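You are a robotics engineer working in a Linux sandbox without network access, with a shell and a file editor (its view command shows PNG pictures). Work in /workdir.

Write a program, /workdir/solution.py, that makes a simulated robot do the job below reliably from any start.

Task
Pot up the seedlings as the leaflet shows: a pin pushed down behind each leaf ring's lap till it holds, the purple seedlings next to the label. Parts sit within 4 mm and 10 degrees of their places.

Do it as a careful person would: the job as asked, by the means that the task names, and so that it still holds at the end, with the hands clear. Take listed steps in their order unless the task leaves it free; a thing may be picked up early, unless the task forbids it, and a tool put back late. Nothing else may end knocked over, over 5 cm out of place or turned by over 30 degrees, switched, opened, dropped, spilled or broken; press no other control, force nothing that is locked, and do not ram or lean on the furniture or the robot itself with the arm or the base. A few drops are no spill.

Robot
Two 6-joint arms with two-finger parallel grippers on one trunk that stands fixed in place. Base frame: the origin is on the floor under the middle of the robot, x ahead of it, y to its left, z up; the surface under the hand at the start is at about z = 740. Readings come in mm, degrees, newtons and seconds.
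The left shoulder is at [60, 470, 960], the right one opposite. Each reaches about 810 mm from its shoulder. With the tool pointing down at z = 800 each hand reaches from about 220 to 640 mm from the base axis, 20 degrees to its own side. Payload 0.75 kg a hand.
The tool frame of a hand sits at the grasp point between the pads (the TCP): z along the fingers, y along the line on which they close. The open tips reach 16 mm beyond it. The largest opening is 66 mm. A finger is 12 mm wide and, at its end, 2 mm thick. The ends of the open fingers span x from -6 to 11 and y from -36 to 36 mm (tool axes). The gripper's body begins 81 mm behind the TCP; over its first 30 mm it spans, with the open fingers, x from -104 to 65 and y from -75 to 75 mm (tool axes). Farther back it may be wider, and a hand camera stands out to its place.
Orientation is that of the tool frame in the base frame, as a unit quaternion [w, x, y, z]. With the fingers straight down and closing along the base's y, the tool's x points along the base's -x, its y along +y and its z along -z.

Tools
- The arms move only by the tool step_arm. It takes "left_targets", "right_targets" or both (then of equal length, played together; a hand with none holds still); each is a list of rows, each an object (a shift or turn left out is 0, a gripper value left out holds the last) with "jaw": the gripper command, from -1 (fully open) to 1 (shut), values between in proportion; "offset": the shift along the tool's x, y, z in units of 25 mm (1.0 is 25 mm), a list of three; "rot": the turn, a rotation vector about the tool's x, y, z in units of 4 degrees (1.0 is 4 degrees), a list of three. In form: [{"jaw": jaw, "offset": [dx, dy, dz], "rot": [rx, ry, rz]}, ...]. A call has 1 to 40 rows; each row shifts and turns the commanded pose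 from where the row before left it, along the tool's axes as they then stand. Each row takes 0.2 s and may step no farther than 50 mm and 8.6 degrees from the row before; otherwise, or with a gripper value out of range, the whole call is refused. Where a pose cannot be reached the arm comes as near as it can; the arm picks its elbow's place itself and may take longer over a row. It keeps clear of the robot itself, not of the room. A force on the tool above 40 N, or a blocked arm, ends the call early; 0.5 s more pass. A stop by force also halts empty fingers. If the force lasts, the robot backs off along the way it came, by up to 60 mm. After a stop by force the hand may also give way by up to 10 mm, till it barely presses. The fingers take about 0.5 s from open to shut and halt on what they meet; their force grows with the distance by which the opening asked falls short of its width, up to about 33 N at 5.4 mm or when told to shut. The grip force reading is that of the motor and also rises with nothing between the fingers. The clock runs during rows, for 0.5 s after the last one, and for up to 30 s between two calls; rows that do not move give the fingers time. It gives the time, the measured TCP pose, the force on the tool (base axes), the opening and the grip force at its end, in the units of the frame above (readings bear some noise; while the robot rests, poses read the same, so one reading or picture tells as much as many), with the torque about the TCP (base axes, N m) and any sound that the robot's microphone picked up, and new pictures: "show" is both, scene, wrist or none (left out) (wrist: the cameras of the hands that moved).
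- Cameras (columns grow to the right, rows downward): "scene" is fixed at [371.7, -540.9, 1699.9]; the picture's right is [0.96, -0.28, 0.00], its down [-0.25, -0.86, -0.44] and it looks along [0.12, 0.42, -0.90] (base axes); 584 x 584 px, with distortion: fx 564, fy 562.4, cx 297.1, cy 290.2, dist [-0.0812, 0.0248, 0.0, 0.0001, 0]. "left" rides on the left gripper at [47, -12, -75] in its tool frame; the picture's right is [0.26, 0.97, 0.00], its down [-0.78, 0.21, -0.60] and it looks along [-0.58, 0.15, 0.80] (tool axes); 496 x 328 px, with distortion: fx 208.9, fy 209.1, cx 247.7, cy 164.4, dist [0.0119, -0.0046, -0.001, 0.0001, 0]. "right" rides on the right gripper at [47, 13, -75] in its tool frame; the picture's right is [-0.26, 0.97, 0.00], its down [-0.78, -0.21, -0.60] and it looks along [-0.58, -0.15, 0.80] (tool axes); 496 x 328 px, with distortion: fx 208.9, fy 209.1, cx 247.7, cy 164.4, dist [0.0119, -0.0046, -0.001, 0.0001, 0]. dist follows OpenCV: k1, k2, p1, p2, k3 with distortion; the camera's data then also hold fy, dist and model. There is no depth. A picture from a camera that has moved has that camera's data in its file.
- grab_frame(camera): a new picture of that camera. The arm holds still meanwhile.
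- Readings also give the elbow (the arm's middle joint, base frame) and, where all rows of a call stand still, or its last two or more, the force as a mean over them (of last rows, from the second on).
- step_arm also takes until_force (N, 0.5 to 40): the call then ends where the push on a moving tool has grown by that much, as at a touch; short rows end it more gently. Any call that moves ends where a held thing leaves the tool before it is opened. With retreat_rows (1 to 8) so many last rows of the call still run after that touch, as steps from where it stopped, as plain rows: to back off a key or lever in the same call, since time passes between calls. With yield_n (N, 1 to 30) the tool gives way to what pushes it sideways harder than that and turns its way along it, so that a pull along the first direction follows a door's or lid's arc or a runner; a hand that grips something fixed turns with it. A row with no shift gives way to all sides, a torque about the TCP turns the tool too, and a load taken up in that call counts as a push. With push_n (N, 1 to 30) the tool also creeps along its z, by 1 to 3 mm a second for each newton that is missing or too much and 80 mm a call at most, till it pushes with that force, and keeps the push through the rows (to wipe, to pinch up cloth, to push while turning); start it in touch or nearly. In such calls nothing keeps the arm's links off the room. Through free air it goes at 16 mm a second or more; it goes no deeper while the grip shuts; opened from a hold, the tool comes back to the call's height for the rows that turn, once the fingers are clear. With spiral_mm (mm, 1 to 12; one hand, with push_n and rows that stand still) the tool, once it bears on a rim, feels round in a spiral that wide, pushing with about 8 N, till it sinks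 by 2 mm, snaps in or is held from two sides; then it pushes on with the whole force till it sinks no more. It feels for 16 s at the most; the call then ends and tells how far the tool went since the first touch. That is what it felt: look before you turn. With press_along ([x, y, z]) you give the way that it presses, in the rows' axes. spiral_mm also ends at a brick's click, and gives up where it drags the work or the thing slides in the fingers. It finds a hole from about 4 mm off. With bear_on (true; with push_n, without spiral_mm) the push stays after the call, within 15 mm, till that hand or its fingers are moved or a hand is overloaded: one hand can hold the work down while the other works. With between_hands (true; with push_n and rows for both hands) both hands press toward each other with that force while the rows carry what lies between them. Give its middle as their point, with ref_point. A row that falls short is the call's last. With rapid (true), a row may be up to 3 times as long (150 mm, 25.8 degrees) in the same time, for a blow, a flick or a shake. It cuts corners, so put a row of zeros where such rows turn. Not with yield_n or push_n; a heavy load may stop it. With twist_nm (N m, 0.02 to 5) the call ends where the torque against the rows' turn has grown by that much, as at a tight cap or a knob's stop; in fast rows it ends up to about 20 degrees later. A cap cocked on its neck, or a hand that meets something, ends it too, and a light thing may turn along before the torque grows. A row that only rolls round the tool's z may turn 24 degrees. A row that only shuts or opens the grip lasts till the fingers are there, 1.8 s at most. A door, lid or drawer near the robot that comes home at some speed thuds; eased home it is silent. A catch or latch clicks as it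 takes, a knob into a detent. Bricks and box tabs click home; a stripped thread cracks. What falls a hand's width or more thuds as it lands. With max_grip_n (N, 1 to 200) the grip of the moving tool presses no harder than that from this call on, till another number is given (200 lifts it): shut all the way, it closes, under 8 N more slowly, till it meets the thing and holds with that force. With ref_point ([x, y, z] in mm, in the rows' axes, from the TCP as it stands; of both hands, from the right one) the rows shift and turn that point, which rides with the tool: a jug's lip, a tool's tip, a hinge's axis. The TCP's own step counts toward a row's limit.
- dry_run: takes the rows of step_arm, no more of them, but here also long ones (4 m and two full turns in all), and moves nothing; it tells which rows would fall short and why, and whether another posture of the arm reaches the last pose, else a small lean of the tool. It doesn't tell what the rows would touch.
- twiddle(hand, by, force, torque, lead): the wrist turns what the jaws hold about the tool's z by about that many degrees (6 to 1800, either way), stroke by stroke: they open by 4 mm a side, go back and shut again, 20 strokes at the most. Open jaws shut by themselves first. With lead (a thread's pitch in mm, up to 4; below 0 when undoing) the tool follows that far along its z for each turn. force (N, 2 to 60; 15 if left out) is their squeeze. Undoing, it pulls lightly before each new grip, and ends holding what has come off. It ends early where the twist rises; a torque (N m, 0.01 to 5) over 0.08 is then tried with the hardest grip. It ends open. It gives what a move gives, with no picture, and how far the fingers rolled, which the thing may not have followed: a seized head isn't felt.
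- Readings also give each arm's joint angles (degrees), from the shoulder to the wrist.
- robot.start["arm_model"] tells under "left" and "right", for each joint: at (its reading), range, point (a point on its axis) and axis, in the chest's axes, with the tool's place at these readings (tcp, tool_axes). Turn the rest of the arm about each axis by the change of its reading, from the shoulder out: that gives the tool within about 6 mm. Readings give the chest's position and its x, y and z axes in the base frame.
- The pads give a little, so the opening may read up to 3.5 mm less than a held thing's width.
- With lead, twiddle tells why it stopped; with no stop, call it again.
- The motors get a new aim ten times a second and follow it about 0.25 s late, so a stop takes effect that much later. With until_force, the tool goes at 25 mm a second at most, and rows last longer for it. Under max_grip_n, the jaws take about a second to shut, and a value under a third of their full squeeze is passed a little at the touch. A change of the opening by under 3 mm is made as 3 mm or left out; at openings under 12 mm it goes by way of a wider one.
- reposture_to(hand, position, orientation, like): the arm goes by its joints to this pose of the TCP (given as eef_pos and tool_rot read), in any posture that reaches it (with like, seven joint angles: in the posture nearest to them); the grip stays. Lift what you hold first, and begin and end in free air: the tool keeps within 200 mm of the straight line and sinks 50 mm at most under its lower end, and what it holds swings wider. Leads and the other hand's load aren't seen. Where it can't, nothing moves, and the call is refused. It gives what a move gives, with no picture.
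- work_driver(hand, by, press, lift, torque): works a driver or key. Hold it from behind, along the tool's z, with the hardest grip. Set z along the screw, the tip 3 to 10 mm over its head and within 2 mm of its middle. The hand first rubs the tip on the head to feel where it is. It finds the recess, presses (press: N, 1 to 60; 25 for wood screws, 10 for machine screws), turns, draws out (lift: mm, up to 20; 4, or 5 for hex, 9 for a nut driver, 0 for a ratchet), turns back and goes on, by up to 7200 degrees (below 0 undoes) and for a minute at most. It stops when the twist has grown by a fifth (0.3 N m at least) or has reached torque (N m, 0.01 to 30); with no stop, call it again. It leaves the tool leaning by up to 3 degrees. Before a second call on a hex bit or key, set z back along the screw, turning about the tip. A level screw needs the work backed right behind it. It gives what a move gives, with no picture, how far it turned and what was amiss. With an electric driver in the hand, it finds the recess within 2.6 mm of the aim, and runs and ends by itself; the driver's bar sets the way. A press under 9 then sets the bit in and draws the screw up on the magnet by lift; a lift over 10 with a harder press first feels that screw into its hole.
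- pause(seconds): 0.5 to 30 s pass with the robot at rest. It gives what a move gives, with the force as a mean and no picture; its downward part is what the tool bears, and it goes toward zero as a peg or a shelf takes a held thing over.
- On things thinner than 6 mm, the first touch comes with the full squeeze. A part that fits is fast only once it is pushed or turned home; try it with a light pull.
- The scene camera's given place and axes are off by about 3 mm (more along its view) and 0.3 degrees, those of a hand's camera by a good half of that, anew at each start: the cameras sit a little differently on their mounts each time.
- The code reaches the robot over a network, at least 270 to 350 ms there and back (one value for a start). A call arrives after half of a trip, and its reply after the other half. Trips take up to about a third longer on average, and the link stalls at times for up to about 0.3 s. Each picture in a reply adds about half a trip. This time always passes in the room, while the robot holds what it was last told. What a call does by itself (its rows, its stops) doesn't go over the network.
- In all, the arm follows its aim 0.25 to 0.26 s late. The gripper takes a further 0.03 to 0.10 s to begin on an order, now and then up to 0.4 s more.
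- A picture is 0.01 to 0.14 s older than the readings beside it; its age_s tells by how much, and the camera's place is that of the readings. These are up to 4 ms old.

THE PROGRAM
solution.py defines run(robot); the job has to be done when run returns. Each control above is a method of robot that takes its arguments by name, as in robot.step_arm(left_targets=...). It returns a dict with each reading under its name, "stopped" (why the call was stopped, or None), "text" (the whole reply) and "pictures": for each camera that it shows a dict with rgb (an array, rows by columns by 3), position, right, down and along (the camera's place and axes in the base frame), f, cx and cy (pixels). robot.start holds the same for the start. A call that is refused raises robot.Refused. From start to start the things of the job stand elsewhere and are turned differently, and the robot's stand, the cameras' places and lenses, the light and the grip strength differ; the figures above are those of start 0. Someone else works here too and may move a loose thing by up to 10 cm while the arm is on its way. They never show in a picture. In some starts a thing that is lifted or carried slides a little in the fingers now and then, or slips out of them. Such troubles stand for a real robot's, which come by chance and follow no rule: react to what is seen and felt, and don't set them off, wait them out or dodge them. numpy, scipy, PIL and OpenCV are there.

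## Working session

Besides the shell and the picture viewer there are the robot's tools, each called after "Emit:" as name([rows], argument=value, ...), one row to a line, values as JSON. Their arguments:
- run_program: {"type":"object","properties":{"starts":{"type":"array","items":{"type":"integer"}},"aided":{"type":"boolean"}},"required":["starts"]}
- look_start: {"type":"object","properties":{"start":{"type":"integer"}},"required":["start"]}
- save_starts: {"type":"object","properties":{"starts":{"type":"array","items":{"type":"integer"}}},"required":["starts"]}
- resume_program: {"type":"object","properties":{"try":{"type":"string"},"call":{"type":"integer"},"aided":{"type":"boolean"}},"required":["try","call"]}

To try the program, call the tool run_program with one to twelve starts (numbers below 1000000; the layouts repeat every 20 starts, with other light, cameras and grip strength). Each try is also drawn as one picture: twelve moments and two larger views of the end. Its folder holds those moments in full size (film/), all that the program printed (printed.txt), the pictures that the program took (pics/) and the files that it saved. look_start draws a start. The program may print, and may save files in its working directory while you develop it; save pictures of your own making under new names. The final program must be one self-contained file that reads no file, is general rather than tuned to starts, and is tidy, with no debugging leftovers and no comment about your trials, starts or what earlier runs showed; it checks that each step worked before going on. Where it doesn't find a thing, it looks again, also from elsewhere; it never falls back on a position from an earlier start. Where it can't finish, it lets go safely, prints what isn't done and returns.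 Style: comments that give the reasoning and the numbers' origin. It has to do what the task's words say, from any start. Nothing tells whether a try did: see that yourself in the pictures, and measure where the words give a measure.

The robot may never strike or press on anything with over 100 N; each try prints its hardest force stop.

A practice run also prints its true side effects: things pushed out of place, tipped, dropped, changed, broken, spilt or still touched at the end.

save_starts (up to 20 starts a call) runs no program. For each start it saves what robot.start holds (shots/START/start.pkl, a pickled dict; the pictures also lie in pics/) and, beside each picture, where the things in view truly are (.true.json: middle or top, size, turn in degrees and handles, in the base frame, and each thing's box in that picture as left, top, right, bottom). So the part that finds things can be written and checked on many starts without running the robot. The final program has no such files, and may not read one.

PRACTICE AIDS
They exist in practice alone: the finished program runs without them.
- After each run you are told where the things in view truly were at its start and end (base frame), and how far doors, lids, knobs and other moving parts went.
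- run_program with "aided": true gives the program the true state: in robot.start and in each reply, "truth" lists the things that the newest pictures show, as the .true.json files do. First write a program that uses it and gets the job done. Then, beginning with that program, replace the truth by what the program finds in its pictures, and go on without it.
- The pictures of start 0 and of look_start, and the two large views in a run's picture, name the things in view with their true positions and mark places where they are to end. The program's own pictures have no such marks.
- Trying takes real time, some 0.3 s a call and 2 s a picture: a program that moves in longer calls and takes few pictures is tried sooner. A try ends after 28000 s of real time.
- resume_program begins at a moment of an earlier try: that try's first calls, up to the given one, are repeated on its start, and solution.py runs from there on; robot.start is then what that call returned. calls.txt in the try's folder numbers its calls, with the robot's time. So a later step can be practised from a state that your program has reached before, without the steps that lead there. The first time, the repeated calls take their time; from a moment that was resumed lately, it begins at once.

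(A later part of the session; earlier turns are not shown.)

```bash
cd /workdir && cat src/s3_view.py src/s4_tray.py
```

```text
# ---------------------------------------------------------------------------
# Pictures, and fitting known outlines to them
# ---------------------------------------------------------------------------
# Outline of the finger on the tool's +y side when fully open, in the tool frame: a point
# on its back, the two corners of its end and a point on its inner edge.
FINGER = np.array([[12.1, 44.25, -5.0], [8.9, 33.1, 14.5], [-0.65, 32.5, 13.1], [-10.6, 35.3, -15.0]])
# Its root, generously, for masking it out of pictures.
FINGER_ROOT = np.array([[22.0, 80.0, -40.0], [-22.0, 34.0, -55.0], [22.0, 33.0, -45.0], [-22.0, 90.0, -55.0]])


def camera_axes(picture):
    u, _, vt = np.linalg.svd(np.c_[picture["right"], picture["down"], picture["along"]])
    return u @ vt


def sample(image, pixels):
    return ndimage.map_coordinates(image, [pixels[..., 1], pixels[..., 0]], order=1, mode="nearest")


class View:
    """A hand camera's picture, with the pose of the hand that took it."""

    def __init__(self, arm):
        picture = arm.reply["pictures"][arm.side]
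        self.arm, self.joints, self.width = arm, arm.joints, arm.width
        self.rgb = cv2.GaussianBlur(np.asarray(picture["rgb"], np.float32), (0, 0), 0.6)
        self.focal = np.array([picture["f"], picture["fy"]])
        self.centre = np.array([picture["cx"], picture["cy"]])
        self.distortion = np.array(picture["dist"], float)
        self.correct()
        # Measures in per cent of the brightness, so that exposure does not matter. Colour is
        # divided by the neighbourhood's brightness: a pixel's own would shift the edges.
        red, green, blue = np.moveaxis(self.rgb, 2, 0)
        grey = self.rgb.mean(2)
        self.around = around = (cv2.GaussianBlur(grey, (0, 0), 6) + 25) / 100
        self.light = grey / around
        self.greenness = cv2.GaussianBlur(green - red, (0, 0), 0.7) / around
        self.warmth = cv2.GaussianBlur(red - blue, (0, 0), 0.5) / around
        self.whole = np.zeros(self.light.shape, np.float32)
        self.whole[3:-3, 3:-3] = 1
        self.free = self.whole.copy()
        for sign in (-1, 1):
            finger = (np.r_[FINGER, FINGER_ROOT] - [0, (OPEN - self.width) / 2, 0]) * [1, sign, 1]
            self.hide(self.tool.point(finger), 4)
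        self.fingers = self.free == 0

    def correct(self):
        """Place the camera by what is now known of the arm."""
        self.tool = Body(*self.arm.pose_at(self.joints))
        self.eye, self.axes = self.tool.point(self.arm.mount), self.tool.axes @ self.arm.mount_axes

    def project(self, points):
        local = (np.asarray(points, float) - self.eye) @ self.axes
        flat = np.clip(local[..., :2] / np.maximum(local[..., 2:], 1.0), -20, 20)
        x, y = flat[..., 0], flat[..., 1]
        r = np.minimum(x * x + y * y, 3.0)  # the lens model holds inside the picture only
        k1, k2, p1, p2, k3 = self.distortion
        gain = 1 + r * (k1 + r * (k2 + r * k3))
        return np.stack([x * gain + 2 * p1 * x * y + p2 * (r + 2 * x * x),
                         y * gain + p1 * (r + 2 * y * y) + 2 * p2 * x * y], -1) * self.focal + self.centre

    def pixels_per_mm(self, point):
        return self.focal[0] / max((point - self.eye) @ self.axes[:, 2], 1.0)

    def read(self, image, points):
        return sample(image, self.project(points))

    def ray(self, pixels):
        pixels = np.asarray(pixels, float)
        matrix = np.array([[self.focal[0], 0, self.centre[0]], [0, self.focal[1], self.centre[1]], [0, 0, 1]])
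        flat = cv2.undistortPoints(pixels.reshape(-1, 1, 2), matrix, self.distortion)[:, 0]
        return unit(np.c_[flat, np.ones(len(flat))] @ self.axes.T).reshape(pixels.shape[:-1] + (3,))

    def on_level(self, pixels, z):
        ray = self.ray(pixels)
        return self.eye + ray * (z - self.eye[2]) / np.minimum(ray[..., 2:], -1e-3)

    def silhouette(self, points, margin=0):
        """Mask of the convex body that the points span."""
        mask = np.zeros(self.light.shape, np.uint8)
        hull = cv2.convexHull(np.round(self.project(points)).astype(np.int32))
        cv2.fillConvexPoly(mask, hull, 1)
        if margin:
            cv2.polylines(mask, [hull], True, 1, 2 * margin)
        return mask > 0

    def hide(self, points, margin=2):
        """Leave a body that is in the way out of all that is measured from now on."""
        self.free[self.silhouette(points, margin)] = 0

    def grey(self, image):
        """What a colour measure reads on grey in this light: the fingers are grey."""
        return float(np.median(image[self.fingers]))

    def leaf(self):
        """1 where the picture has the warm green of leaves; the mat's green is bluish."""
        red, green, blue = np.moveaxis(self.balanced(), 2, 0)
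        return ((green > 1.04 * red) & (green > 1.2 * blue) & (red > blue)).astype(np.float32)

    def wood(self):
        return ((self.warmth > self.grey(self.warmth) + 10) & (self.greenness < self.grey(self.greenness) - 3)).astype(np.float32)

    def tint(self, colour):
        """High where the picture has the colour of green leaves, purple leaves or the yellow label."""
        red, green, blue = np.moveaxis(self.balanced(), 2, 0)
        return {"green": np.minimum(green - red, red - blue), "purple": np.minimum(red, blue) - green,
                "yellow": np.minimum(red, green) - blue}[colour] / self.around

    def balanced(self):
        """The picture without the camera's colour cast."""
        cast = np.array([np.median(self.rgb[..., c][self.fingers] / self.rgb[self.fingers].mean(1).clip(1))
                         for c in range(3)])
        return self.rgb / cast

    def sees(self, points):
        return self.read(self.free, points) > 0.99

    def plan(self, image, centre, z, half, cell):
        """An image as seen from straight above on the level z; rows run along x."""
        steps = np.arange(-half, half + cell / 2, cell)
        x, y = np.meshgrid(centre[0] + steps, centre[1] + steps, indexing="ij")
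        grid = np.stack([x, y, np.full_like(x, z)], -1)
        pixels = self.project(grid).astype(np.float32)
        seen = cv2.remap(self.free, pixels, None, cv2.INTER_NEAREST, borderValue=0) > 0
        return cv2.remap(image, pixels, None, cv2.INTER_LINEAR), seen, grid


class Curve:
    """Points along an edge or line of a model, and what it looks like in a picture.

    kind "line": brighter than both sides; "rise" / "fall": the image rises / falls
    toward the right of the way that the points run in the picture. `least` is the contrast
    that counts, and `free` marks where nothing hides it, if not the view's own mask.
    """

    def __init__(self, points, image, kind, least, free=None):
        self.points, self.image, self.kind, self.least, self.free = points, image, kind, least, free

    def seen(self, view):
        return view.read(view.free if self.free is None else self.free, self.points) > 0.99

    def response(self, pixels, normals):
        def across(offset):
            return sample(self.image, pixels + offset * normals)
        if self.kind == "line":
            return across(0) - (across(-1.6) + across(1.6)) / 2
        step = across(0.9) - across(-0.9)
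        return step if self.kind == "rise" else -step

    def normals(self, view):
        pixels = view.project(self.points)
        return pixels, unit(np.gradient(pixels, axis=0))[:, ::-1] * [-1, 1]

    def search(self, view, reach):
        """For each point: the best match across the curve, the normal, seen?, matched?"""
        pixels, normals = self.normals(view)
        offsets = np.arange(-reach, reach + 0.01, 0.25)
        profile = self.response(pixels[:, None] + normals[:, None] * offsets[:, None], normals[:, None])
        best = profile.argmax(1)
        inner = np.clip(best, 1, len(offsets) - 2)
        a, b, c = (profile[np.arange(len(best)), inner + d] for d in (-1, 0, 1))
        found = pixels + normals * (offsets[inner] + 0.125 * np.clip((a - c) / (a - 2 * b + c - 1e-6), -2, 2))[:, None]
        seen = self.seen(view)
        matched = seen & (b > self.least) & (best == inner)
        return found, normals, seen, matched


class Fit:
    """Parameters of a model that make its curves lie on the picture's edges.

    `model(values)` gives the curves. Each round looks for them a little less far around
    the present guess and solves by robust least squares; `spread` says how far each
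    value may be expected to lie from its first guess. `share` is the part of the
    visible points that ended on an edge, `scatter` each value's standard error.
    """

    def __init__(self, view, model, guess, spread, reaches, start=None):
        guess, spread = np.array(guess, float), np.array(spread, float)
        values = guess if start is None else start
        self.tool = view.tool

        def project(v):
            points = np.concatenate([curve.points for curve in model(v)])
            return view.project(points)

        for reach in reaches:
            curves = model(values)
            found, normals, seen, matched = (np.concatenate(part) for part in zip(
                *(curve.search(view, reach) for curve in curves)))
            here = project(values)
            slopes = np.array([((project(values + d) - here) * normals).sum(1) / 0.02
                               for d in np.eye(len(values)) * 0.02]).T
            miss, change = ((found - here) * normals).sum(1), np.zeros(len(values))
            # Neighbouring points err alike, so each counts as if good to 0.7 px only.
            scale = max(0.35, reach / 4)
            for _ in range(6):
                weights = matched / (1 + ((miss - slopes @ change) / scale) ** 2) / (2 * scale) ** 2
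                normal = slopes.T @ (slopes * weights[:, None]) + np.diag(spread ** -2.0)
                change = np.linalg.solve(normal, slopes.T @ (weights * miss) + (guess - values) / spread ** 2)
            values = values + change
        self.values, self.curves = values, model(values)
        self.scatter = np.sqrt(np.diag(np.linalg.inv(normal)))
        self.miss = miss - slopes @ change
        self.hit, self.seen = matched & (np.abs(self.miss) < 0.8), seen
        self.share = self.hit.sum() / max(seen.sum(), 1)

    def share_of(self, first, last=None):
        """Hit and seen points of some of the curves."""
        ends = np.cumsum([0] + [len(curve.points) for curve in self.curves])
        part = slice(ends[first], ends[first + 1 if last is None else last])
        return self.hit[part].sum() / max(self.seen[part].sum(), 1), int(self.seen[part].sum())


def shifted(curves, pivot, lift, tilt_x, tilt_y):
    """Curves of a model that is raised and tilted about a point."""
    axes = turn([tilt_x, tilt_y, 0])
    for curve in curves:
        curve.points = (curve.points - pivot) @ axes.T + pivot + lift * UP
    return curves


def peaks(score, count, gap):
    """Indices of the highest places of a map, at least `gap` cells apart."""
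    score = np.nan_to_num(score, nan=-1e9)
    top = (score == ndimage.maximum_filter(score, gap)) & (score > -1e9)
    return sorted(zip(*np.nonzero(top)), key=lambda index: -score[index])[:count]


def local_mean(image, seen, kernel, least):
    """Mean of the seen cells under a kernel; NaN where under `least` of them are seen."""
    kernel, seen = kernel.astype(np.float32) / kernel.sum(), seen.astype(np.float32)
    total, part = (cv2.filter2D(a, -1, kernel, borderType=cv2.BORDER_CONSTANT) for a in (image * seen, seen))
    return np.where(part > least, total / np.maximum(part, 1e-6), np.nan)


def strength(view, curves, most=2):
    """How well curves lie on their edges as they stand, for choosing among first guesses."""
    return sum(np.clip(c.response(*c.normals(view)) / c.least, 0, most) @ c.seen(view) for c in curves)


def calibrate_mount(arm, views):
    """Find where the camera really sits from the outline of the open fingers.

    It is off by a few millimetres, more than a pin allows. The fingers may be darker or
    brighter than the ground, but only they keep their colour from view to view.
    """
    view = views[0]
    change = np.hypot(np.std([v.warmth for v in views], 0), np.std([v.greenness for v in views], 0))

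    def model(offset):
        return [Curve(view.tool.point(line(a, b, count) * [1, sign, 1] - offset), change,
                      "rise" if sign > 0 else "fall", 2.5, view.whole)
                for sign in (-1, 1) for a, b, count in zip(FINGER, FINGER[1:], (24, 8, 24))]

    guesses = itertools.product(np.arange(-5, 5.1), np.arange(-5, 5.1), np.arange(-7.5, 7.6, 2.5))
    guess = max(guesses, key=lambda offset: strength(view, model(np.array(offset))))
    fit = Fit(view, model, guess, [3, 3, 3], (3, 2.5, 2))
    if fit.share < 0.7:
        raise Trouble(f"the {arm.side} camera does not show the fingers clearly")
    arm.mount = arm.mount + fit.values
    for view in views:
        view.correct()
    return fit


# ---------------------------------------------------------------------------
# The tray. Its frame: x along the rows, y from the front toward the label.
# The sizes of all things were measured in hand camera pictures.
# ---------------------------------------------------------------------------
TABLE = 740.0
BOARD = TABLE + 8  # top of both boards
PLATE = TABLE + 12  # top of the tray's plate, whose edge is 8 mm thick
COLLAR = PLATE + 10
SEAT = PLATE + 2  # what stands in a collar rests at this height
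TRAY_HALF = np.array([115.0, 90.0])
SOCKETS = np.array([[x, y, 0.0] for y in (25, -45) for x in (70, 0, -70)])  # label's row first
SLOT = np.array([0.0, 75.0, TABLE + 34])
BOARD_HALF = np.array([150.0, 125.0])
HOLDERS = np.array([[x, -85.0, 0.0] for x in range(-110, 111, 44)])  # of the pins, in their board's frame


def corners(pose, half=TRAY_HALF):
    return placed([[*half * s, 0] for s in ((1, 1), (-1, 1), (-1, -1), (1, -1))], pose)


def plate_edges(view, outline, top):
    """The outline of a plate 8 mm thick: where its side shows, that is the side's lower edge."""
    for a, b in zip(outline, np.roll(outline, -1, 0)):
        yield line(a, b, 50) + UP * (top - 8 * (np.cross(b - a, view.eye - a)[2] < 0))


def rectangles(view, inside, outside, half, centre, z):
    """Poses of the three best rectangles of a size, with one image high inside and another round them."""
    cell, yaws, scores = 5.0, np.arange(0, 180, 5), []
    x, y = np.meshgrid(*[np.arange(-42, 43) * cell] * 2, indexing="ij")
    (inside, seen, grid), (outside, _, _) = (view.plan(image, centre, z, 350, cell) for image in (inside, outside))
    for c, s, _ in map(heading, yaws):
        beyond = np.maximum(np.abs(c * x + s * y) - half[0], np.abs(c * y - s * x) - half[1])
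        scores.append(local_mean(outside, seen, (beyond > 3) & (beyond < 22), 0.3) + local_mean(inside, seen, beyond < -3, 0.4))
    return [np.r_[grid[i, j, :2], yaws[k]] for k, i, j in peaks(np.array(scores), 3, 7)]


def tray_curves(view, values, marks):
    """The plate's outline on the green mat, the tops of the collars' dark walls, and further curves in its frame."""
    curves = [Curve(edge, view.greenness, "rise", 3) for edge in plate_edges(view, corners(values[:3]), PLATE)]
    for socket in placed(SOCKETS, values[:3]):
        near = bearing(view.eye - socket)
        curves.append(Curve(arc(at(socket, COLLAR - 0.3), 23.75, near, 70, 12), view.light, "fall", 4))
        curves.append(Curve(arc(at(socket, COLLAR - 2.5), 20.25, near + 180, 70, 12), view.light, "rise", 4))
    curves += [Curve(placed(mark.points, values), mark.image, mark.kind, mark.least, mark.free) for mark in marks]
    return shifted(curves, at(values, PLATE), *values[3:])


def fit_tray(view, pose, rough=False, lift=0.0, marks=()):
    """Values: x, y, yaw, and how far the tray seems raised and tilted. None if it isn't there.

    `rough` allows for an arm that is not calibrated yet.
    """
    level = [15, 4, 4] if rough else [1.5, 0.4, 0.4]
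    fit = Fit(view, lambda v: tray_curves(view, v, ())[:4], [*pose, 0, 0, 0], [15, 15, 5, *level],
              (20, 14, 8, 4) if rough else (10, 6, 4), np.array([*pose, lift, 0, 0]))
    fit = Fit(view, lambda v: tray_curves(view, v, marks), [*pose, 0, 0, 0], [30, 30, 10, *level], (5, 3, 2, 2), fit.values)
    (outline, outline_seen), (inner, inner_seen) = fit.share_of(0, 4), fit.share_of(4, len(fit.curves))
    # The collars tell front from back. Once that is known they may be hidden, if the outline is clear.
    plain = not rough and (inner_seen < 10 or outline > 0.8 and outline_seen > 30)
    good = outline > 0.5 and outline_seen > 15 and (inner > 0.5 or plain)
    return fit if good and fit.scatter[:2].max() < 1.5 else None


def search_tray(view, yaw=None):
    """Look all over a picture for a grey rectangle of the tray's size with green round it.

    `yaw` is the turn that it had before; without it, the arm is taken as not calibrated yet.
    """
    green, fits, rough = np.clip(view.greenness - view.grey(view.greenness), -30, 30), [], yaw is None
    for lift in (0, -25, 25) if rough else (0,):  # a camera that is tilted sees it too large or small
        for pose in rectangles(view, -np.abs(green), np.maximum(green, 0), TRAY_HALF, (470, 40), PLATE + lift):
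            yaws = (pose[2], pose[2] - 180) if rough else (yaw + wrap(pose[2] - yaw, 180),)
            fits += [fit_tray(view, np.r_[pose[:2], one], rough, lift) for one in yaws]
    return max(filter(None, fits), key=lambda fit: fit.hit.sum(), default=None)


def fit_slot(view, tray):
    """The tray's pose, shifted so that the slot lies on the dark slit in its funnel; None if that isn't seen."""
    def slit(shift):
        outline = corners(np.r_[placed(SLOT, tray)[:2] + shift, tray[2]], np.array([7.3, 1.4])) + (SLOT[2] - 2) * UP
        return [Curve(line(a, b, count), view.light, "rise", 8) for a, b, count in zip(outline, np.roll(outline, -1, 0), (10, 3) * 2)]

    guess = max(itertools.product(np.arange(-3, 3.1, 0.5), repeat=2), key=lambda shift: strength(view, slit(shift), 6))
    fit = Fit(view, slit, guess, [1, 1], (1.5, 1.5))
    return tray + np.r_[fit.values, 0] if fit.share > 0.6 and fit.hit.sum() > 12 else None


def search_board(view, centre):
    """The pins' board, from its edge along the pins and the two corners there, or None."""
    def outline(values):
        _, near, along, far = plate_edges(view, corners(values, BOARD_HALF), BOARD)
        return [Curve(edge, view.warmth, "fall", 6) for edge in (along, near, far[:14])]  # a card stands on the rest

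    fits = [Fit(view, outline, [x, y, wrap(yaw, 90)], [25, 25, 5], (24, 14, 8, 4, 3))
            for x, y, yaw in rectangles(view, view.wood(), -view.wood(), BOARD_HALF, centre, BOARD)]
    fits = [fit for fit in fits if all(share > 0.6 and seen > 12 for share, seen in map(fit.share_of, (0, 1)))]
    return max(fits, key=lambda fit: fit.hit.sum(), default=None)


def calibrate(arm, sightings):
    """Fit the joints' offsets to (view, fit) pairs of the resting tray. Returns its pose and each view's misfit."""
    measured = []  # the hand's pose in the tray's frame
    for view, fit in sightings:
        x, y, yaw, lift, tilt_x, tilt_y = fit.values
        axes = turn([tilt_x, tilt_y, 0]) @ about_z(yaw)
        measured.append((view.joints, axes.T @ (fit.tool.place - [x, y, PLATE + lift]), axes.T @ fit.tool.axes))
    first = sightings[-1][1].values[:3]

    def misses(v):
        error, pose = v[:9], v[9:]
        parts = []
        for joints, place, axes in measured:
            true_place, true_axes = arm.pose_at(joints, error)
            parts += [(placed(place, pose) + PLATE * UP - true_place) / 0.6,
                      turn_of(about_z(pose[2]) @ axes @ true_axes.T) / 0.15]
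        # As the robot's description says, the readings are some degrees off but only some
        # millimetres at the tips.
        parts += [error / [1.5, 0.5, 0.7, 4, 2, 3, 20, 20, 20],
                  (arm.pose_at(joints, error)[0] - arm.forward(joints)[0]) / 8,
                  (pose - first) / 100]
        return np.concatenate(parts)

    solution = least_squares(misses, np.r_[arm.error, first], loss="soft_l1", f_scale=1.5)
    arm.error = solution.x[:9]
    for view, _ in sightings:
        view.correct()
    return solution.x[9:], np.abs(solution.fun[:6 * len(measured)]).reshape(-1, 6).max(1)


class Mat:
    """Map of the mat as far as the boards leave it free. The tray is kept on it, and so on the table."""

    CELL = 3.0

    def __init__(self, views, tray):
        mat = wood = looks = 0
        for view in views:
            green, seen, self.grid = view.plan(view.greenness - view.grey(view.greenness), tray, TABLE, 330, self.CELL)
            warm = view.plan(view.warmth - view.grey(view.warmth), tray, TABLE, 330, self.CELL)[0]
            mat = mat + (seen & (green > 12) & (warm < 0))  # leaves are a warmer green
            wood, looks = wood + (seen & (green < -5) & (warm > 15)), looks + seen
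        mat, wood = (cv2.morphologyEx((votes > 0.45 * looks).astype(np.uint8), cv2.MORPH_OPEN, np.ones((size, size)))
                     for votes, size in ((mat, 3), (wood, 7)))
        # Only the green patches that reach up to the tray are mat; it goes on under the tray.
        labels = cv2.connectedComponents(mat)[1]
        beside = (np.abs((self.grid - at(tray, TABLE)) @ about_z(tray[2]))[..., :2] < TRAY_HALF + 25).all(-1)
        cells = cv2.findNonZero(np.isin(labels, labels[beside & (mat > 0)]).astype(np.uint8))
        if cells is None or len(cells) * self.CELL ** 2 < 30000:
            raise Trouble("the mat under the tray is not seen")
        free = cv2.fillConvexPoly(np.zeros_like(mat), cv2.convexHull(cells), 1) * (1 - wood)
        self.room_map = cv2.distanceTransform(free, cv2.DIST_L2, 5) * self.CELL
        self.middle = self.places(30).mean(0)

    def room(self, points):
        """How far points are from the mat's edge or a board."""
        return sample(self.room_map, (np.asarray(points)[..., :2] - self.grid[0, 0, :2])[..., ::-1] / self.CELL)

    def places(self, least):
        return self.grid[self.room_map >= least]
```

```bash
cd /workdir && cat src/s5_ring.py src/s6_pin.py src/s7_plant.py
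```

```text
# ---------------------------------------------------------------------------
# The parts. Each kind knows its shape, how it looks and how it is to be held:
#   HEIGHT   of its frame's origin above its foot
#   IN_HAND  where that origin is to lie in the tool frame
#   FACINGS  directions in its own frame that the hand may face, the best first
#   OPENING  of the fingers that come down on it; GRIP: the opening and force that hold it
#   CARRY    height of the TCP at which it clears all that can be in its way
#   LOOK     how far above the grip the hand takes a last picture; HOVERS: the same above its seat
#   PERIOD   the turn after which it is the same again
# ---------------------------------------------------------------------------

class Part(Body):
    colour, sure, MOST_LEAN = None, True, 30

    @property
    def foot(self):
        return self.point([0, 0, -self.HEIGHT])

    def hide(self, view):
        for hull in self.hulls():
            view.hide(hull, 3)

    def is_like(self, other):
        return (self.NAME, self.colour) == (other.NAME, other.colour)

    def off(self, other):
        """How far it is from another pose: in mm, and in degrees of turn and of tilt."""
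        return (np.linalg.norm(self.place - other.place), abs(wrap(self.yaw - other.yaw, self.PERIOD)),
                abs(self.tilt - other.tilt))

    def locate(self, view, gripped=False):
        """The part as a picture shows it near this pose, or None. It may have slid or tipped."""
        part = self.fit_held(view) if gripped else self.fit(view)
        if part:
            return part
        # Starts 8 mm and 15 degrees apart are close enough for the fit to catch.
        starts = itertools.product((0, -8, 8), (0,) if gripped else (0, -8, 8), (0, -8, 8), (0, -15, 15))
        found = (self.put(self.place + view.tool.axes @ shift, turn(tip * view.tool.axes[:, 1]) @ self.axes)
                 .fit(view, gripped=gripped, loose=True) for *shift, tip in starts)
        return max(filter(None, found), key=lambda part: part.match.hit.sum(), default=None)

    def squashed(self, points, view, share):
        """Points of the part in the base frame, when the fingers squash it by that share of its width."""
        across = view.tool.axes[:, 1]
        return self.point(points) - share * np.outer(points @ self.axes.T @ across, across)

    @classmethod
    def distinct(cls, found):
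        """Drop what was found twice or not at all."""
        parts = []
        for part in filter(None, found):
            if all(apart(part.place, other.place) > 20 for other in parts):
                parts.append(part)
        return parts


class Ring(Part):
    """Its frame lies in the middle of its rim, the lap toward -y."""

    NAME, HEIGHT, RADIUS, PERIOD = "ring", 34.0, 19.0, 360
    IN_HAND = np.array([3.5, 0.0, 0.0])  # the tips reach 15 mm down its wall, and stay above the collar
    FACINGS = (125, 110, 90, 70, 55)  # the fingers beside the lap, which the camera then sees
    OPENING, GRIP, CARRY = 58.0, (34.8, 4), 842.0  # that is about 1.5 N; squashed by 6 mm, the leaf stays bent
    LOOK, HOVERS = 45.0, (38.0, 16.0)
    POCKET = np.array([0.0, -21.0, 0.0])  # middle of the gap behind the lap, 2 mm from its edges
    WALL = 18.25  # radius of the leaf itself
    RIM = circle((0, 0, 0), WALL, 60)  # its pale cut edge
    LAP = np.array([(18.7 + 5.25 * np.cos(np.radians(90 * a / 24)) ** 2) * heading(a - 90)
                    for a in np.linspace(-17, 17, 13)])

    def hulls(self):
        return [self.point(np.r_[circle((0, 0, 0), 20, 16), circle((0, 0, -self.HEIGHT), 20, 16), self.LAP])]

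    def foot_edges(self, eye, lap_known):
        """The stretches of its foot that show from a place: through its opening, and outside, away from the lap."""
        eye, bearings = self.local(eye), np.arange(-100, 260, 6)
        outward = np.array([heading(b) for b in bearings])
        points = self.WALL * outward - self.HEIGHT * UP
        inside = np.linalg.norm(points + (eye - points) * self.HEIGHT / (self.HEIGHT + eye[2]), axis=1) < self.WALL - 2
        outside = (outward @ eye > 25) & (np.abs(wrap(bearings + 100)) > 42) & lap_known
        for shown, kind in (inside, "rise"), (outside, "fall"):
            stretches, count = ndimage.label(shown)
            yield from ((points[stretches == n], kind) for n in range(1, count + 1) if (stretches == n).sum() > 3)

    def fit(self, view, spread=(8, 8, 3, 1, 1), reaches=(8, 5, 3), lap_known=False, gripped=False, loose=False):
        """The ring as the picture shows it, or None. If its lap isn't seen, `sure` is false and the yaw is kept."""
        if loose:
            spread, reaches = (8, 8, 8, 12, 12), (10, 6, 4, 3, 2)

        def shaped(points, values):
            return self.moved(values).squashed(points, view, values[6] / (2 * self.RADIUS))

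        def rim(values):
            return [Curve(shaped(self.RIM, values), view.light, "line", 5)]

        def lap(values):
            return [Curve(shaped(self.LAP, values), view.light, "line", 4)]

        # The last value says by how much the fingers squash the ring.
        squash, doubt = (2 * self.RADIUS - 0.5 - view.width, 1.0) if gripped else (0.0, 0.01)
        fit = Fit(view, rim, np.r_[np.zeros(6), squash], [*spread, 0.01, doubt], reaches)
        wall = shaped(self.RIM - 5 * UP, fit.values)  # an empty collar has a pale rim, too, but isn't green
        if fit.share < 0.7 or fit.seen.sum() < 18 or view.read(view.leaf(), wall) @ view.sees(wall) < 6:
            return None
        yaws = np.arange(-24, 25, 2) if lap_known else np.arange(-180, 180, 3)
        start = max((np.r_[fit.values[:5], yaw, fit.values[6]] for yaw in yaws), key=lambda v: strength(view, lap(v), 4))
        both = Fit(view, lambda v: rim(v) + lap(v), np.r_[np.zeros(5), start[5], squash], [*spread, 10, doubt],
                   (2, 1.5), start)
        share, seen = both.share_of(1)
        sure = seen >= 8 and share > (0.6 if abs(start[5]) < 20 else 0.75)  # less will do where it is expected
        fit = both if sure else fit
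        # The rim alone hardly tells the tilt, and it is the foot that has to enter the collar.
        edges, leafy = list(self.moved(fit.values).foot_edges(view.eye, sure)), view.greenness + view.warmth / 2
        whole = Fit(view, lambda v: rim(v) + [Curve(shaped(points, v), leafy, kind, 3) for points, kind in edges],
                    fit.values, [*spread[:3], 6, 6, 0.01, doubt], (9, 6, 3, 2, 2))
        share, seen = whole.share_of(1, 1 + len(edges))
        fit = whole if share > 0.6 and seen >= 10 and whole.share > 0.7 else fit
        ring = self.moved(fit.values)
        ring.sure, ring.match = sure, fit
        return ring

    def fit_held(self, view):
        return self.fit(view, (3, 3, 2, 1.5, 1.5), lap_known=True, gripped=True)

    @classmethod
    def search(cls, view, centre, half, level=BOARD):
        """Upright rings round a place: a pale circle of the right size with darker green in it."""
        ridge = view.light - cv2.GaussianBlur(view.light, (0, 0), 1.6)
        ridge, seen, grid = view.plan(np.clip(ridge, 0, 8), centre, level + cls.HEIGHT, half, 1.0)
        leaf = view.plan(view.leaf(), centre, level + cls.HEIGHT, half, 1.0)[0]
        radius = np.hypot(*np.meshgrid(*[np.arange(-22, 23)] * 2))
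        score = local_mean(ridge, seen, np.abs(radius - cls.WALL) < 1.3, 0.6) * local_mean(leaf, seen, radius < 21, 0.5)
        return cls.distinct(cls(grid[index], np.eye(3)).fit(view, (3, 3, 3, 1, 1), (4, 3, 2))
                            for index in peaks(score, 9, 25) if score[index] > 0.25)


class Pin(Part):
    """Its frame lies at its blunt end, z up along it."""

    NAME, HEIGHT, RADIUS, PERIOD = "pin", 40.0, 1.5, 1
    IN_HAND = np.array([4.0, 0.0, 7.0])  # the pads hold its last 9 mm; 18 stay above the ring
    FACINGS = (165, 150, 135)  # the lap beside it, so the camera sees best where the pocket is narrow
    OPENING, GRIP, CARRY = 24.0, (0.0, 200), 865.0
    LOOK, HOVERS = 35.0, (54.0, 30.0)
    DEPTH = 22.0  # of its point under the ring's rim when it snaps in

    def hulls(self):
        return [self.point(np.r_[circle((0, 0, 0), 2, 6), circle((0, 0, -self.HEIGHT), 2, 6)])]

    def streak(self, view, images, tops, along):
        """For the pin with its blunt end at each of some places: how far it stands out from both sides, that far along it."""
        points = (tops - np.multiply.outer(along, self.axes[:, 2])[:, None])
        side = 3.2 * unit(np.cross(self.axes[:, 2], points - view.eye))
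        profiles = np.array([view.read(image, [points, points + side, points - side]) for image in images])
        return (profiles[:, 0] - profiles[:, 1:].max(1)).max(0)

    def fit(self, view):
        """The pin in its holder, or None: a streak that is brighter or yellower than wood, and ends at the right height."""
        images = [cv2.GaussianBlur(view.rgb @ np.float32(mix), (0, 0), 0.5) / view.around
                  for mix in ([0.2, 0.2, 0.2], [0.65, 0.35, -0.8])]
        tops = view.plan(view.light, self.place, self.place[2], 9, 0.5)[2].reshape(-1, 3)
        shaft, beyond = (self.streak(view, images, tops, along) for along in (np.linspace(1, 15, 6), [-3, -6]))
        score = (shaft.mean(0) - beyond.clip(0).mean(0)) * view.sees(tops)
        return self.put(tops[score.argmax()], self.axes) if score.max() > 5 else None  # bare wood gives 3, a pin 9 or more

    def locate(self, view, gripped=False):
        return self.fit_held(view) if gripped else self.fit(view)

    def fit_held(self, view):
        """The pin in the hand, from where its streak ends and the outline there. None if it isn't seen.

        One picture can't tell how far it sticks out, so that is taken as it was.
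        """
        held = self.within(view.tool)
        image = 0.7 * view.warmth - 0.6 * view.greenness + 0.4 * view.light  # pale orange against tray, mat and leaf

        def body(values):
            top = held.place + [0, values[2] - held.place[1], 0]
            up = unit(top - [*values[:2], held.foot[2]])
            front = unit(np.cross(held.axes[:, 1], up))
            return held.put(top, np.c_[front, np.cross(up, front), up]).carried(view.tool)

        def outline(values):
            pin, curves = body(values), []
            side = unit(np.cross(pin.axes[:, 2], pin.place - view.eye))
            for sign, kind in (-1, "rise"), (1, "fall"):
                shaft, neck, point = (pin.foot + up * pin.axes[:, 2] + sign * radius * side
                                      for up, radius in ((20, self.RADIUS), (7, self.RADIUS), (0, 0.2)))
                curves += [Curve(line(a, b, 8), image, kind, 8, view.whole) for a, b in ((shaft, neck), (neck, point))]
            return curves

        # Light and shade change along the pin, so any clear streak counts the same.
        feet = np.array([[x, y, held.foot[2]] for x in np.arange(-6, 22, 0.5) for y in np.arange(-3, 3.1, 0.5)])
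        tops = view.tool.point(feet - held.foot + held.place)
        shaft, beyond = (np.tanh(self.streak(view, [image], tops, self.HEIGHT + along).clip(0) / 30).mean(0)
                         for along in (np.linspace(-13, -3, 5), np.linspace(1, 9, 5)))
        x, y, _ = feet[(shaft - beyond).argmax()]
        fit = Fit(view, outline, [x, y, y], [1, 1, 1], (2, 1.5, 1.5))
        pin = body(fit.values)
        pin.match = fit
        return pin if fit.share > 0.5 and (shaft - beyond).max() > 0.4 else None
def leaf_outline(centre, half_axes, slopes):
    flat = circle((0, 0, 0), 1, 20)[:, :2] * half_axes
    return centre + np.c_[flat, flat @ slopes]


class Seedling(Part):
    """Its frame lies on top of its plug, the big leaves along y and the small one toward x."""

    NAME, HEIGHT, RADII, PERIOD = "seedling", 40.0, (13.7, 16.35), 360  # the plug tapers toward its foot
    IN_HAND = np.array([3.5, 0.0, 7.5])  # the tips reach 9 mm down the plug
    FACINGS = (90, -90, 75, 105, -75, -105, 60, 120, -60, -120)  # the fingers pass between the big leaves
    OPENING, GRIP, CARRY = 48.0, (0.0, 6), 892.0  # the soft plug gives by 4 mm at that
    LOOK, HOVERS = 62.0, (62.0, 42.0)
    LEAVES = (leaf_outline((0, 14.8, 33.7), (8.3, 9), (0, 0.28)), leaf_outline((0, -15, 34.3), (8, 9), (0, -0.34)),
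              leaf_outline((5.6, 1.8, 35.2), (3.4, 4.7), (1.5, 0.3)))

    def __init__(self, place, axes, colour, potted=False):
        super().__init__(place, axes)
        self.colour, self.potted = colour, potted
        if potted:  # a ring covers all but 6 mm of the plug, for the camera and for the fingers
            self.IN_HAND = self.IN_HAND + 4 * UP

    def hulls(self):
        plug = np.r_[circle((0, 0, -self.HEIGHT), self.RADII[0], 16), circle((0, 0, 0), self.RADII[1], 16)]
        return [self.point(plug), self.point(np.concatenate([*self.LEAVES, [[0, 0, 0]]]))]

    def plug_outline(self, eye):
        """The plug's outline as seen from a place, in its own frame, counterclockwise."""
        (low, high), foot, eye = self.RADII, np.array([0, 0, -self.HEIGHT]), self.local(eye)
        near = bearing(eye)
        half = np.degrees(np.arccos(min((high + (high - low) * eye[2] / self.HEIGHT) / np.hypot(*eye[:2]), 1)))
        top = arc((0, 0, 0), high, near + 180, 175 - half, 30)
        if half < 25:
            return [top]
        bottom = arc(foot, low, near, half, 14)
        return [top, line(top[-1], bottom[0], 6), bottom, line(bottom[-1], top[0], 6)]

    def fit(self, view, spread=(8, 8, 3, 1, 1, 20), reaches=(9, 6, 4, 2.5, 2), gripped=False, loose=False):
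        """The seedling as the outlines of its big leaves and its plug show it, or None."""
        spread = (8, 8, 8, 12, 12, 20) if loose else spread
        tint, plug = view.tint(self.colour), self.plug_outline(view.eye)
        plug = plug[:1] if self.potted else plug
        # The plug is darker than wood, and redder than mat, tray or ring.
        on_wood = view.read(view.wood(), self.point(np.concatenate(plug) * [1.4, 1.4, 1])).mean() > 0.4
        soil = 1.5 * view.greenness + view.light * on_wood
        bare = view.free * (cv2.dilate(tint, np.ones((5, 5))) < 10)
        front = view.whole if gripped else None  # the leaves are then in front of the fingers

        def outline(values):
            shaped = [self.moved(values).squashed(points, view, values[6] / 30) for points in (*self.LEAVES[:2], *plug)]
            return ([Curve(points, tint, "fall", 6, front) for points in shaped[:2]]
                    + [Curve(points, soil, "rise", 6, bare) for points in shaped[2:]])

        squash, doubt = (31 - view.width, 1.5) if gripped else (0.0, 0.01)
        fit = Fit(view, outline, np.r_[np.zeros(6), squash], [*spread, doubt], reaches)
        seedling = self.moved(fit.values)
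        seedling.match, (plug_share, plug_seen) = fit, fit.share_of(2, 2 + len(plug))
        leafy = all((view.read(tint, seedling.point((leaf + leaf.mean(0)) / 2)) > 10).mean() > 0.5 for leaf in self.LEAVES[:2])
        return seedling if leafy and fit.share_of(0, 2)[0] > 0.25 and plug_share * plug_seen >= 8 else None

    def fit_held(self, view):
        return self.fit(view, (3, 3, 3, 3, 3, 4), gripped=True)

    def small_leaf(self, view):
        return view.read(view.tint(self.colour), self.point((self.LEAVES[2] + self.LEAVES[2].mean(0)) / 2)).mean()

    @classmethod
    def search(cls, view, centre, half, level=BOARD):
        """Upright seedlings round a place: two leaves of one colour, 30 mm apart."""
        found, yaws = [], np.arange(0, 180, 10)
        x, y = np.meshgrid(*[np.arange(-15, 16) * 2.0] * 2, indexing="ij")
        for colour in "green", "purple":
            leafy, seen, grid = view.plan((view.tint(colour) > 12).astype(np.float32), centre, level + 74, half, 2.0)
            scores = []
            for c, s, _ in map(heading, yaws):
                off = np.hypot(c * x + s * y, np.abs(c * y - s * x) - 15)
                scores.append(local_mean(leafy, seen, off < 7, 0.9) - local_mean(leafy, seen, (off > 11) & (off < 15), 0.5))
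            for k, i, j in peaks(np.where(np.array(scores) > 0.45, scores, np.nan), 6, (37, 15, 15)):
                seedling = cls(at(grid[i, j], level + cls.HEIGHT), about_z(yaws[k]), colour).fit(view, reaches=(5, 3, 2))
                if seedling:
                    found.append(max(seedling, seedling.upright(180), key=lambda way: way.small_leaf(view)))
        return cls.distinct(found)


class Label(Part):
    """Its frame lies in the middle of its upper edge, x along the plate. Both faces are alike."""

    NAME, HEIGHT, PERIOD, MOST_LEAN = "label", 82.0, 180, 50
    IN_HAND = np.array([3.5, 0.0, -2.0])
    FACINGS = (90,)  # held by its edges, so that the hand may lean as far as the reach asks for
    OPENING, GRIP, CARRY = OPEN, (0.0, 6), 930.0
    LOOK, HOVERS = 40.0, (60.0, 36.0)
    SIDE = np.array([[0, 0, -82], [2, 0, -82], [7.1, 0, -74], [7.1, 0, -58], [7.1, 0, -31.7], [27.7, 0, -31.7], [27.7, 0, 0]])
    OUTLINE = np.r_[SIDE, SIDE[::-1] * [-1, 1, 1]]

    def hulls(self):
        pieces = self.OUTLINE[5:9], self.OUTLINE[np.abs(self.OUTLINE[:, 0]) < 8]  # plate and stem
        return [self.point([p + [0, y, 0] for p in piece for y in (-1, 1)]) for piece in pieces]

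    def fit(self, view, spread=(8, 8, 3, 2, 2, 15), reaches=(10, 7, 4, 2.5, 2), gripped=False, loose=False):
        spread = (8, 8, 8, 15, 15, 15) if loose else spread
        tint, eye, edges = view.tint("yellow"), self.local(view.eye), []
        shown = self.OUTLINE if gripped else self.OUTLINE[3:-3]  # a holder or the slot hides its end
        for a, b in zip(shown, shown[1:]):
            # Of an edge that is turned toward the camera, the far face makes the outline.
            far = np.cross([0, 1, 0], b - a) @ (eye - a) > 0
            edges.append(line(a, b, 8 if np.linalg.norm(b - a) > 5 else 2) + [0, np.sign(eye[1]) * (-1.2 if far else 1.2), 0])

        def outline(values):
            return [Curve(self.moved(values).point(edge), tint, "fall" if eye[1] < 0 else "rise", 8) for edge in edges]

        fit = Fit(view, outline, np.zeros(6), spread, reaches)
        label = self.moved(fit.values)
        label.match = fit
        return label if fit.share > 0.7 and fit.hit.sum() > 24 else None

    def fit_held(self, view):
        return self.fit(view, (3, 3, 3, 6, 6, 3), gripped=True)

    def seen_from(self, place):
        """The same label, with its y pointing away from a place."""
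        return self.upright(180 * (self.axes[:, 1] @ (self.place - place) < 0))

    @classmethod
    def search(cls, view, centre, half, level=BOARD):
        """The upright label: a yellow patch, and the pose near it that covers it best."""
        # Unlike wood and leaves, it has as much red as green, also where it is overexposed.
        yellow = (view.tint("yellow") - np.abs(view.greenness - view.grey(view.greenness)) > 15) & (view.free > 0)
        _, patches, stats, middles = cv2.connectedComponentsWithStats(yellow.astype(np.uint8))
        found = []
        for index in 1 + np.nonzero(stats[1:, cv2.CC_STAT_AREA] > 120)[0]:
            top = at(view.on_level(middles[index], level + cls.HEIGHT - 21), level + cls.HEIGHT)

            def overlap(label):
                plate, stem = (view.silhouette(hull) for hull in label.hulls())
                return ((plate | stem) & (patches == index)).sum() / ((plate | stem) | (patches == index)).sum()

            if apart(top, centre) < half:
                found.append(max((cls(top, about_z(yaw)) for yaw in range(0, 180, 6)), key=overlap).fit(view))
        return cls.distinct(found)
```

```bash
cd /workdir && cat src/s8_job.py
```

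```text
# ---------------------------------------------------------------------------
# The job
# ---------------------------------------------------------------------------
CLEAR = 870.0  # from this height of the TCP the empty fingers clear leaves, label and card
WORK_YAW = -180.0  # the tray's label side toward the right arm, its front toward the left
PINCH = np.array([3.0, 0.0, 8.0])  # middle of the pads' lower part, in the tool frame


def view_pose(arm, target, facing, lean, height):
    """A hand pose whose camera sees the target above the fingers, where nothing hides it."""
    axes = attitude(facing, lean)
    eye_height = height + (axes @ arm.mount)[2]
    eye = at(target - heading(facing) * (eye_height - target[2]) * np.tan(np.radians(lean + 16)), eye_height)
    return arm.within_reach(eye - axes @ arm.mount, axes), axes


def look_at(arm, target, twist=0.0, lean=5.0, height=900.0):
    """Take a picture of a place; `twist` turns the hand away from the arm's own direction."""
    target = np.asarray(target, float)
    clear = max(CLEAR, arm.held.CARRY if arm.held else 0)
    return arm.travel(*view_pose(arm, target, arm.facing(target) + twist, lean, height), clear, look=True)


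def holds(arm, places, lean):
    """The ways to hold a part with that lean, in the hand's frame, that leave the arm room at all its places."""
    part = places[0]
    for facing in part.FACINGS:
        held = part.put(part.IN_HAND, attitude(facing, lean).T)
        if all(arm.slack(*place.raised(up).hand_pose(held)) > 0 for place in places for up in (0, 50)):
            yield held


def plan_grip(arm, *places):
    """The most upright of those holds."""
    held = next((held for lean in range(0, places[0].MOST_LEAN + 1, 2) for held in holds(arm, places, lean)), None)
    if held is None:
        raise Trouble(f"the {places[0].NAME} is out of the {arm.side} arm's reach")
    return held


def ring_seat(socket):
    """Where a ring belongs in the tray's frame: its lap faces the front."""
    return Ring(SOCKETS[socket] + (SEAT + Ring.HEIGHT) * UP, np.eye(3))


def seedling_seat(socket):
    return Seedling(SOCKETS[socket] + (SEAT + Seedling.HEIGHT) * UP, np.eye(3), "purple" if socket < 3 else "green", True)


def park(arm):
    arm.travel(arm.shoulder + [250, 0, 10], DOWN, 930)


class Job:
    def __init__(self, robot):
        self.left, self.right = Arm(robot, "left"), Arm(robot, "right")
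        self.tray = self.goal = self.mat = None  # the tray's pose, where it is best worked on, and the mat
        self.seated = {}  # what sits in the tray, by kind and socket, in the tray's frame
        self.loose = []  # parts that were seen elsewhere
        self.board = BOARD  # height of the rings' and pins' board as the left arm reads it
        self.board_pose, self.holder = None, 0  # that board, and the holder whose pin is next

    # -- getting one's bearings --

    def find_tray(self, arm, yaw=None):
        """Look for the tray from high up, from one place after another."""
        middle = np.array([470.0, 40.0, PLATE]) if self.tray is None else at(self.tray, PLATE)
        for dx, dy, twist in (0, 0, 0), (0, 0, 40), (-70, 70, -40), (-70, -70, 0), (60, 70, 20), (60, -70, -20):
            view = look_at(arm, middle + [dx, dy, 0], twist, 12, 970)
            fit = search_tray(view, yaw)
            if fit:
                return view, fit
        raise Trouble("the tray is not seen")

    def get_bearings(self, arm):
        """Calibrate an arm and its camera on the tray. Returns the pictures taken."""
        side = np.sign(arm.shoulder[1])
        for _ in range(3):
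            view, fit = self.find_tray(arm)
            tray = fit.values[:3]
            # Each joint's offset shows only if the views differ in that joint.
            views = [view] + [look_at(arm, at(tray, PLATE), side * twist, lean, height) for twist, lean, height in (
                (-55, 15, 900), (-20, 30, 880), (0, 0, 870), (35, 15, 870), (75, 25, 900), (60, 0, 930))]
            boards = [look_at(arm, at(tray + [-40, side * reach, 0], PLATE), twist, 0, 960)
                      for reach, twist in ((200, 0), (330, 0))]
            calibrate_mount(arm, views + boards)
            for _ in range(2):  # the second round starts from better guesses
                sightings = []
                for view in views:
                    view.correct()
                    fit = fit_tray(view, tray, rough=True) or search_tray(view)
                    if fit:
                        fit.values[2] = tray[2] + wrap(fit.values[2] - tray[2])
                        sightings.append((view, fit))
                        tray, misses = calibrate(arm, sightings)
            if len(sightings) >= 5 and np.sort(misses)[-2] < 6:
                self.tray = tray
                for view in views + boards:
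                    view.correct()
                return views + boards
        raise Trouble(f"the {arm.side} camera's pictures of the tray do not agree")

    def track_tray(self, view, *also):
        """Update the tray's pose from a picture, where parts may be in the way. Returns how far it has moved, or None."""
        view, parts = copy.copy(view), [*map(self.on_tray, (*self.seated.values(), *also)), *self.loose]
        for hides_rims in True, False:  # the rings hide the collars, but their rims serve as well
            unhidden, view.free = view.free, view.free.copy()
            for part in parts:
                if isinstance(part, Ring) != hides_rims:
                    part.hide(view)
        rims = [Curve(ring.point(Ring.RIM), view.light, "line", 5, unhidden)
                for ring in self.seated.values() if isinstance(ring, Ring)]
        fit = fit_tray(view, self.tray, marks=rims) or search_tray(view, self.tray[2])
        if not fit:
            return None
        before, self.tray = self.tray, fit.values[:3]
        return float(np.linalg.norm(corners(self.tray) - corners(before), axis=1).max())

    def on_tray(self, body):
        """A body that is given in the tray's frame, in the base frame."""
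        return body.carried(Body(at(self.tray, 0), about_z(self.tray[2])))

    def in_tray(self, body):
        return body.within(Body(at(self.tray, 0), about_z(self.tray[2])))

    def over_tray(self, points, margin=0):
        return (np.abs(self.in_tray(Body(points, np.eye(3))).place)[..., :2] < TRAY_HALF + margin).all(-1)

    def see_tray(self, arm):
        """Go and look at the whole tray. Returns how far it has moved."""
        moved = self.track_tray(look_at(arm, at(self.tray, PLATE), 0, 10, 930))
        if moved is None:
            self.tray, moved = self.find_tray(arm, self.tray[2])[1].values[:3], np.inf
        return moved

    # -- step 1: the tray --

    def work_place(self):
        """Where on the mat the left hand reaches all collars, and the right one the slot, most upright."""
        middles, outline = self.mat.places(90), corners((0, 0, WORK_YAW))
        edge = np.concatenate([np.linspace(a, b, 8) for a, b in zip(outline, np.roll(outline, 1, 0))])
        # Beside its near corner on the right, a seedling must have room to be passed from hand to hand.
        passing = placed([90, TRAY_HALF[1] + 24, 0], (0, 0, WORK_YAW))
        middles = middles[(self.mat.room(middles[:, None] + edge).min(1) > 10) & (self.mat.room(middles + passing) > 36)]
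        if not len(middles):
            raise Trouble("there is no room for the tray on the mat")
        sockets = middles[:, None] + placed(SOCKETS, (0, 0, WORK_YAW))
        left = self.left.lean_for(sockets, self.left.facing(middles.mean(0))).max(1)
        right = self.right.lean_for(middles + placed(SLOT, (0, 0, WORK_YAW)), WORK_YAW + 270)
        # Pins want an upright hand more than the label does.
        effort = np.maximum(left, (right - 12) / 2) + 0.01 * middles[:, 0]
        return np.r_[middles[effort.argmin(), :2], WORK_YAW]

    def handles(self):
        """The places between two empty collars, and the hand's facings there, in the tray's frame."""
        return [((SOCKETS[a] + SOCKETS[b]) / 2, bearing(SOCKETS[a] - SOCKETS[b]) + side)
                for a, b in ((1, 4), (4, 5), (1, 2), (3, 4), (0, 1), (2, 5)) for side in (90, -90)
                if ("ring", a) not in self.seated and ("ring", b) not in self.seated]

    def tray_within(self, leeway):
        """Whether the tray is near enough to its work place, or can't be dragged any more."""
        return self.goal is not None and (not self.handles() or max(
            apart(self.goal, self.tray) / 16, abs(wrap(self.goal[2] - self.tray[2])) / 7) < leeway)

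    def drag_tray(self, goals):
        """Slide the tray through some poses, a finger hooked into each of two neighbouring collars.

        A single round collar would twist in the fingers.
        """
        arm = self.left

        def hand_path(between, facing, lean, rows_each):
            poses = [self.tray]
            for goal in goals:
                change = np.r_[(goal - poses[-1])[:2], wrap(goal[2] - poses[-1][2])]
                rows = rows_each * max(np.linalg.norm(change[:2]) / 10, abs(change[2]) / 3)
                poses += list(poses[-1] + np.outer(eased(rows), change))
            turned = [attitude(pose[2] + facing, lean) for pose in poses]
            return [(at(placed(between, pose), PLATE + 3) - axes @ TIP, axes) for pose, axes in zip(poses, turned)]

        plan = next(((*handle, lean) for lean in range(0, 40, 4) for handle in self.handles()
                     if all(arm.slack(*pose) > 1 for pose in hand_path(*handle, lean, 0.1))), None)
        if plan is None:
            raise Trouble("the tray is out of reach")
        place, axes = hand_path(*plan, 0)[0]
        moved = self.track_tray(arm.travel(place + 55 * UP, axes, CLEAR, look=True))
        if moved is None or moved > 15:
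            return
        path = hand_path(*plan, 1)
        arm.move(*path[0], step=8)
        try:
            arm.jaws(0, 20, 8)
            if abs(arm.width - 31) < 4:  # the collars' bores are 30 mm apart
                arm.follow([arm.joints_for(*pose) for pose in path[1:]], free=False)
                self.tray = goals[-1]
        finally:
            arm.jaws(OPEN)

    def seat_tray(self, _):
        """Bring the tray within reach. It is turned where the mat has most room."""
        if self.mat:
            self.see_tray(self.left)
        else:
            views = self.get_bearings(self.right)
            park(self.right)
            self.mat = Mat(self.get_bearings(self.left) + views, self.tray)
        goal = self.goal = self.work_place()
        roomy = self.mat.places(min(self.mat.room_map.max() - 3, np.hypot(*TRAY_HALF) + 18))
        middle = roomy[np.linalg.norm(roomy[:, :2] - goal[:2], axis=1).argmin(), :2]
        for _ in range(8):
            if self.tray_within(1):
                return
            twist = abs(wrap(goal[2] - self.tray[2]))
            self.drag_tray([goal] if twist < 15 else [np.r_[middle, self.tray[2]], np.r_[middle, goal[2]]])
            self.see_tray(self.left)
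        raise Trouble("the tray does not follow the hand")
```

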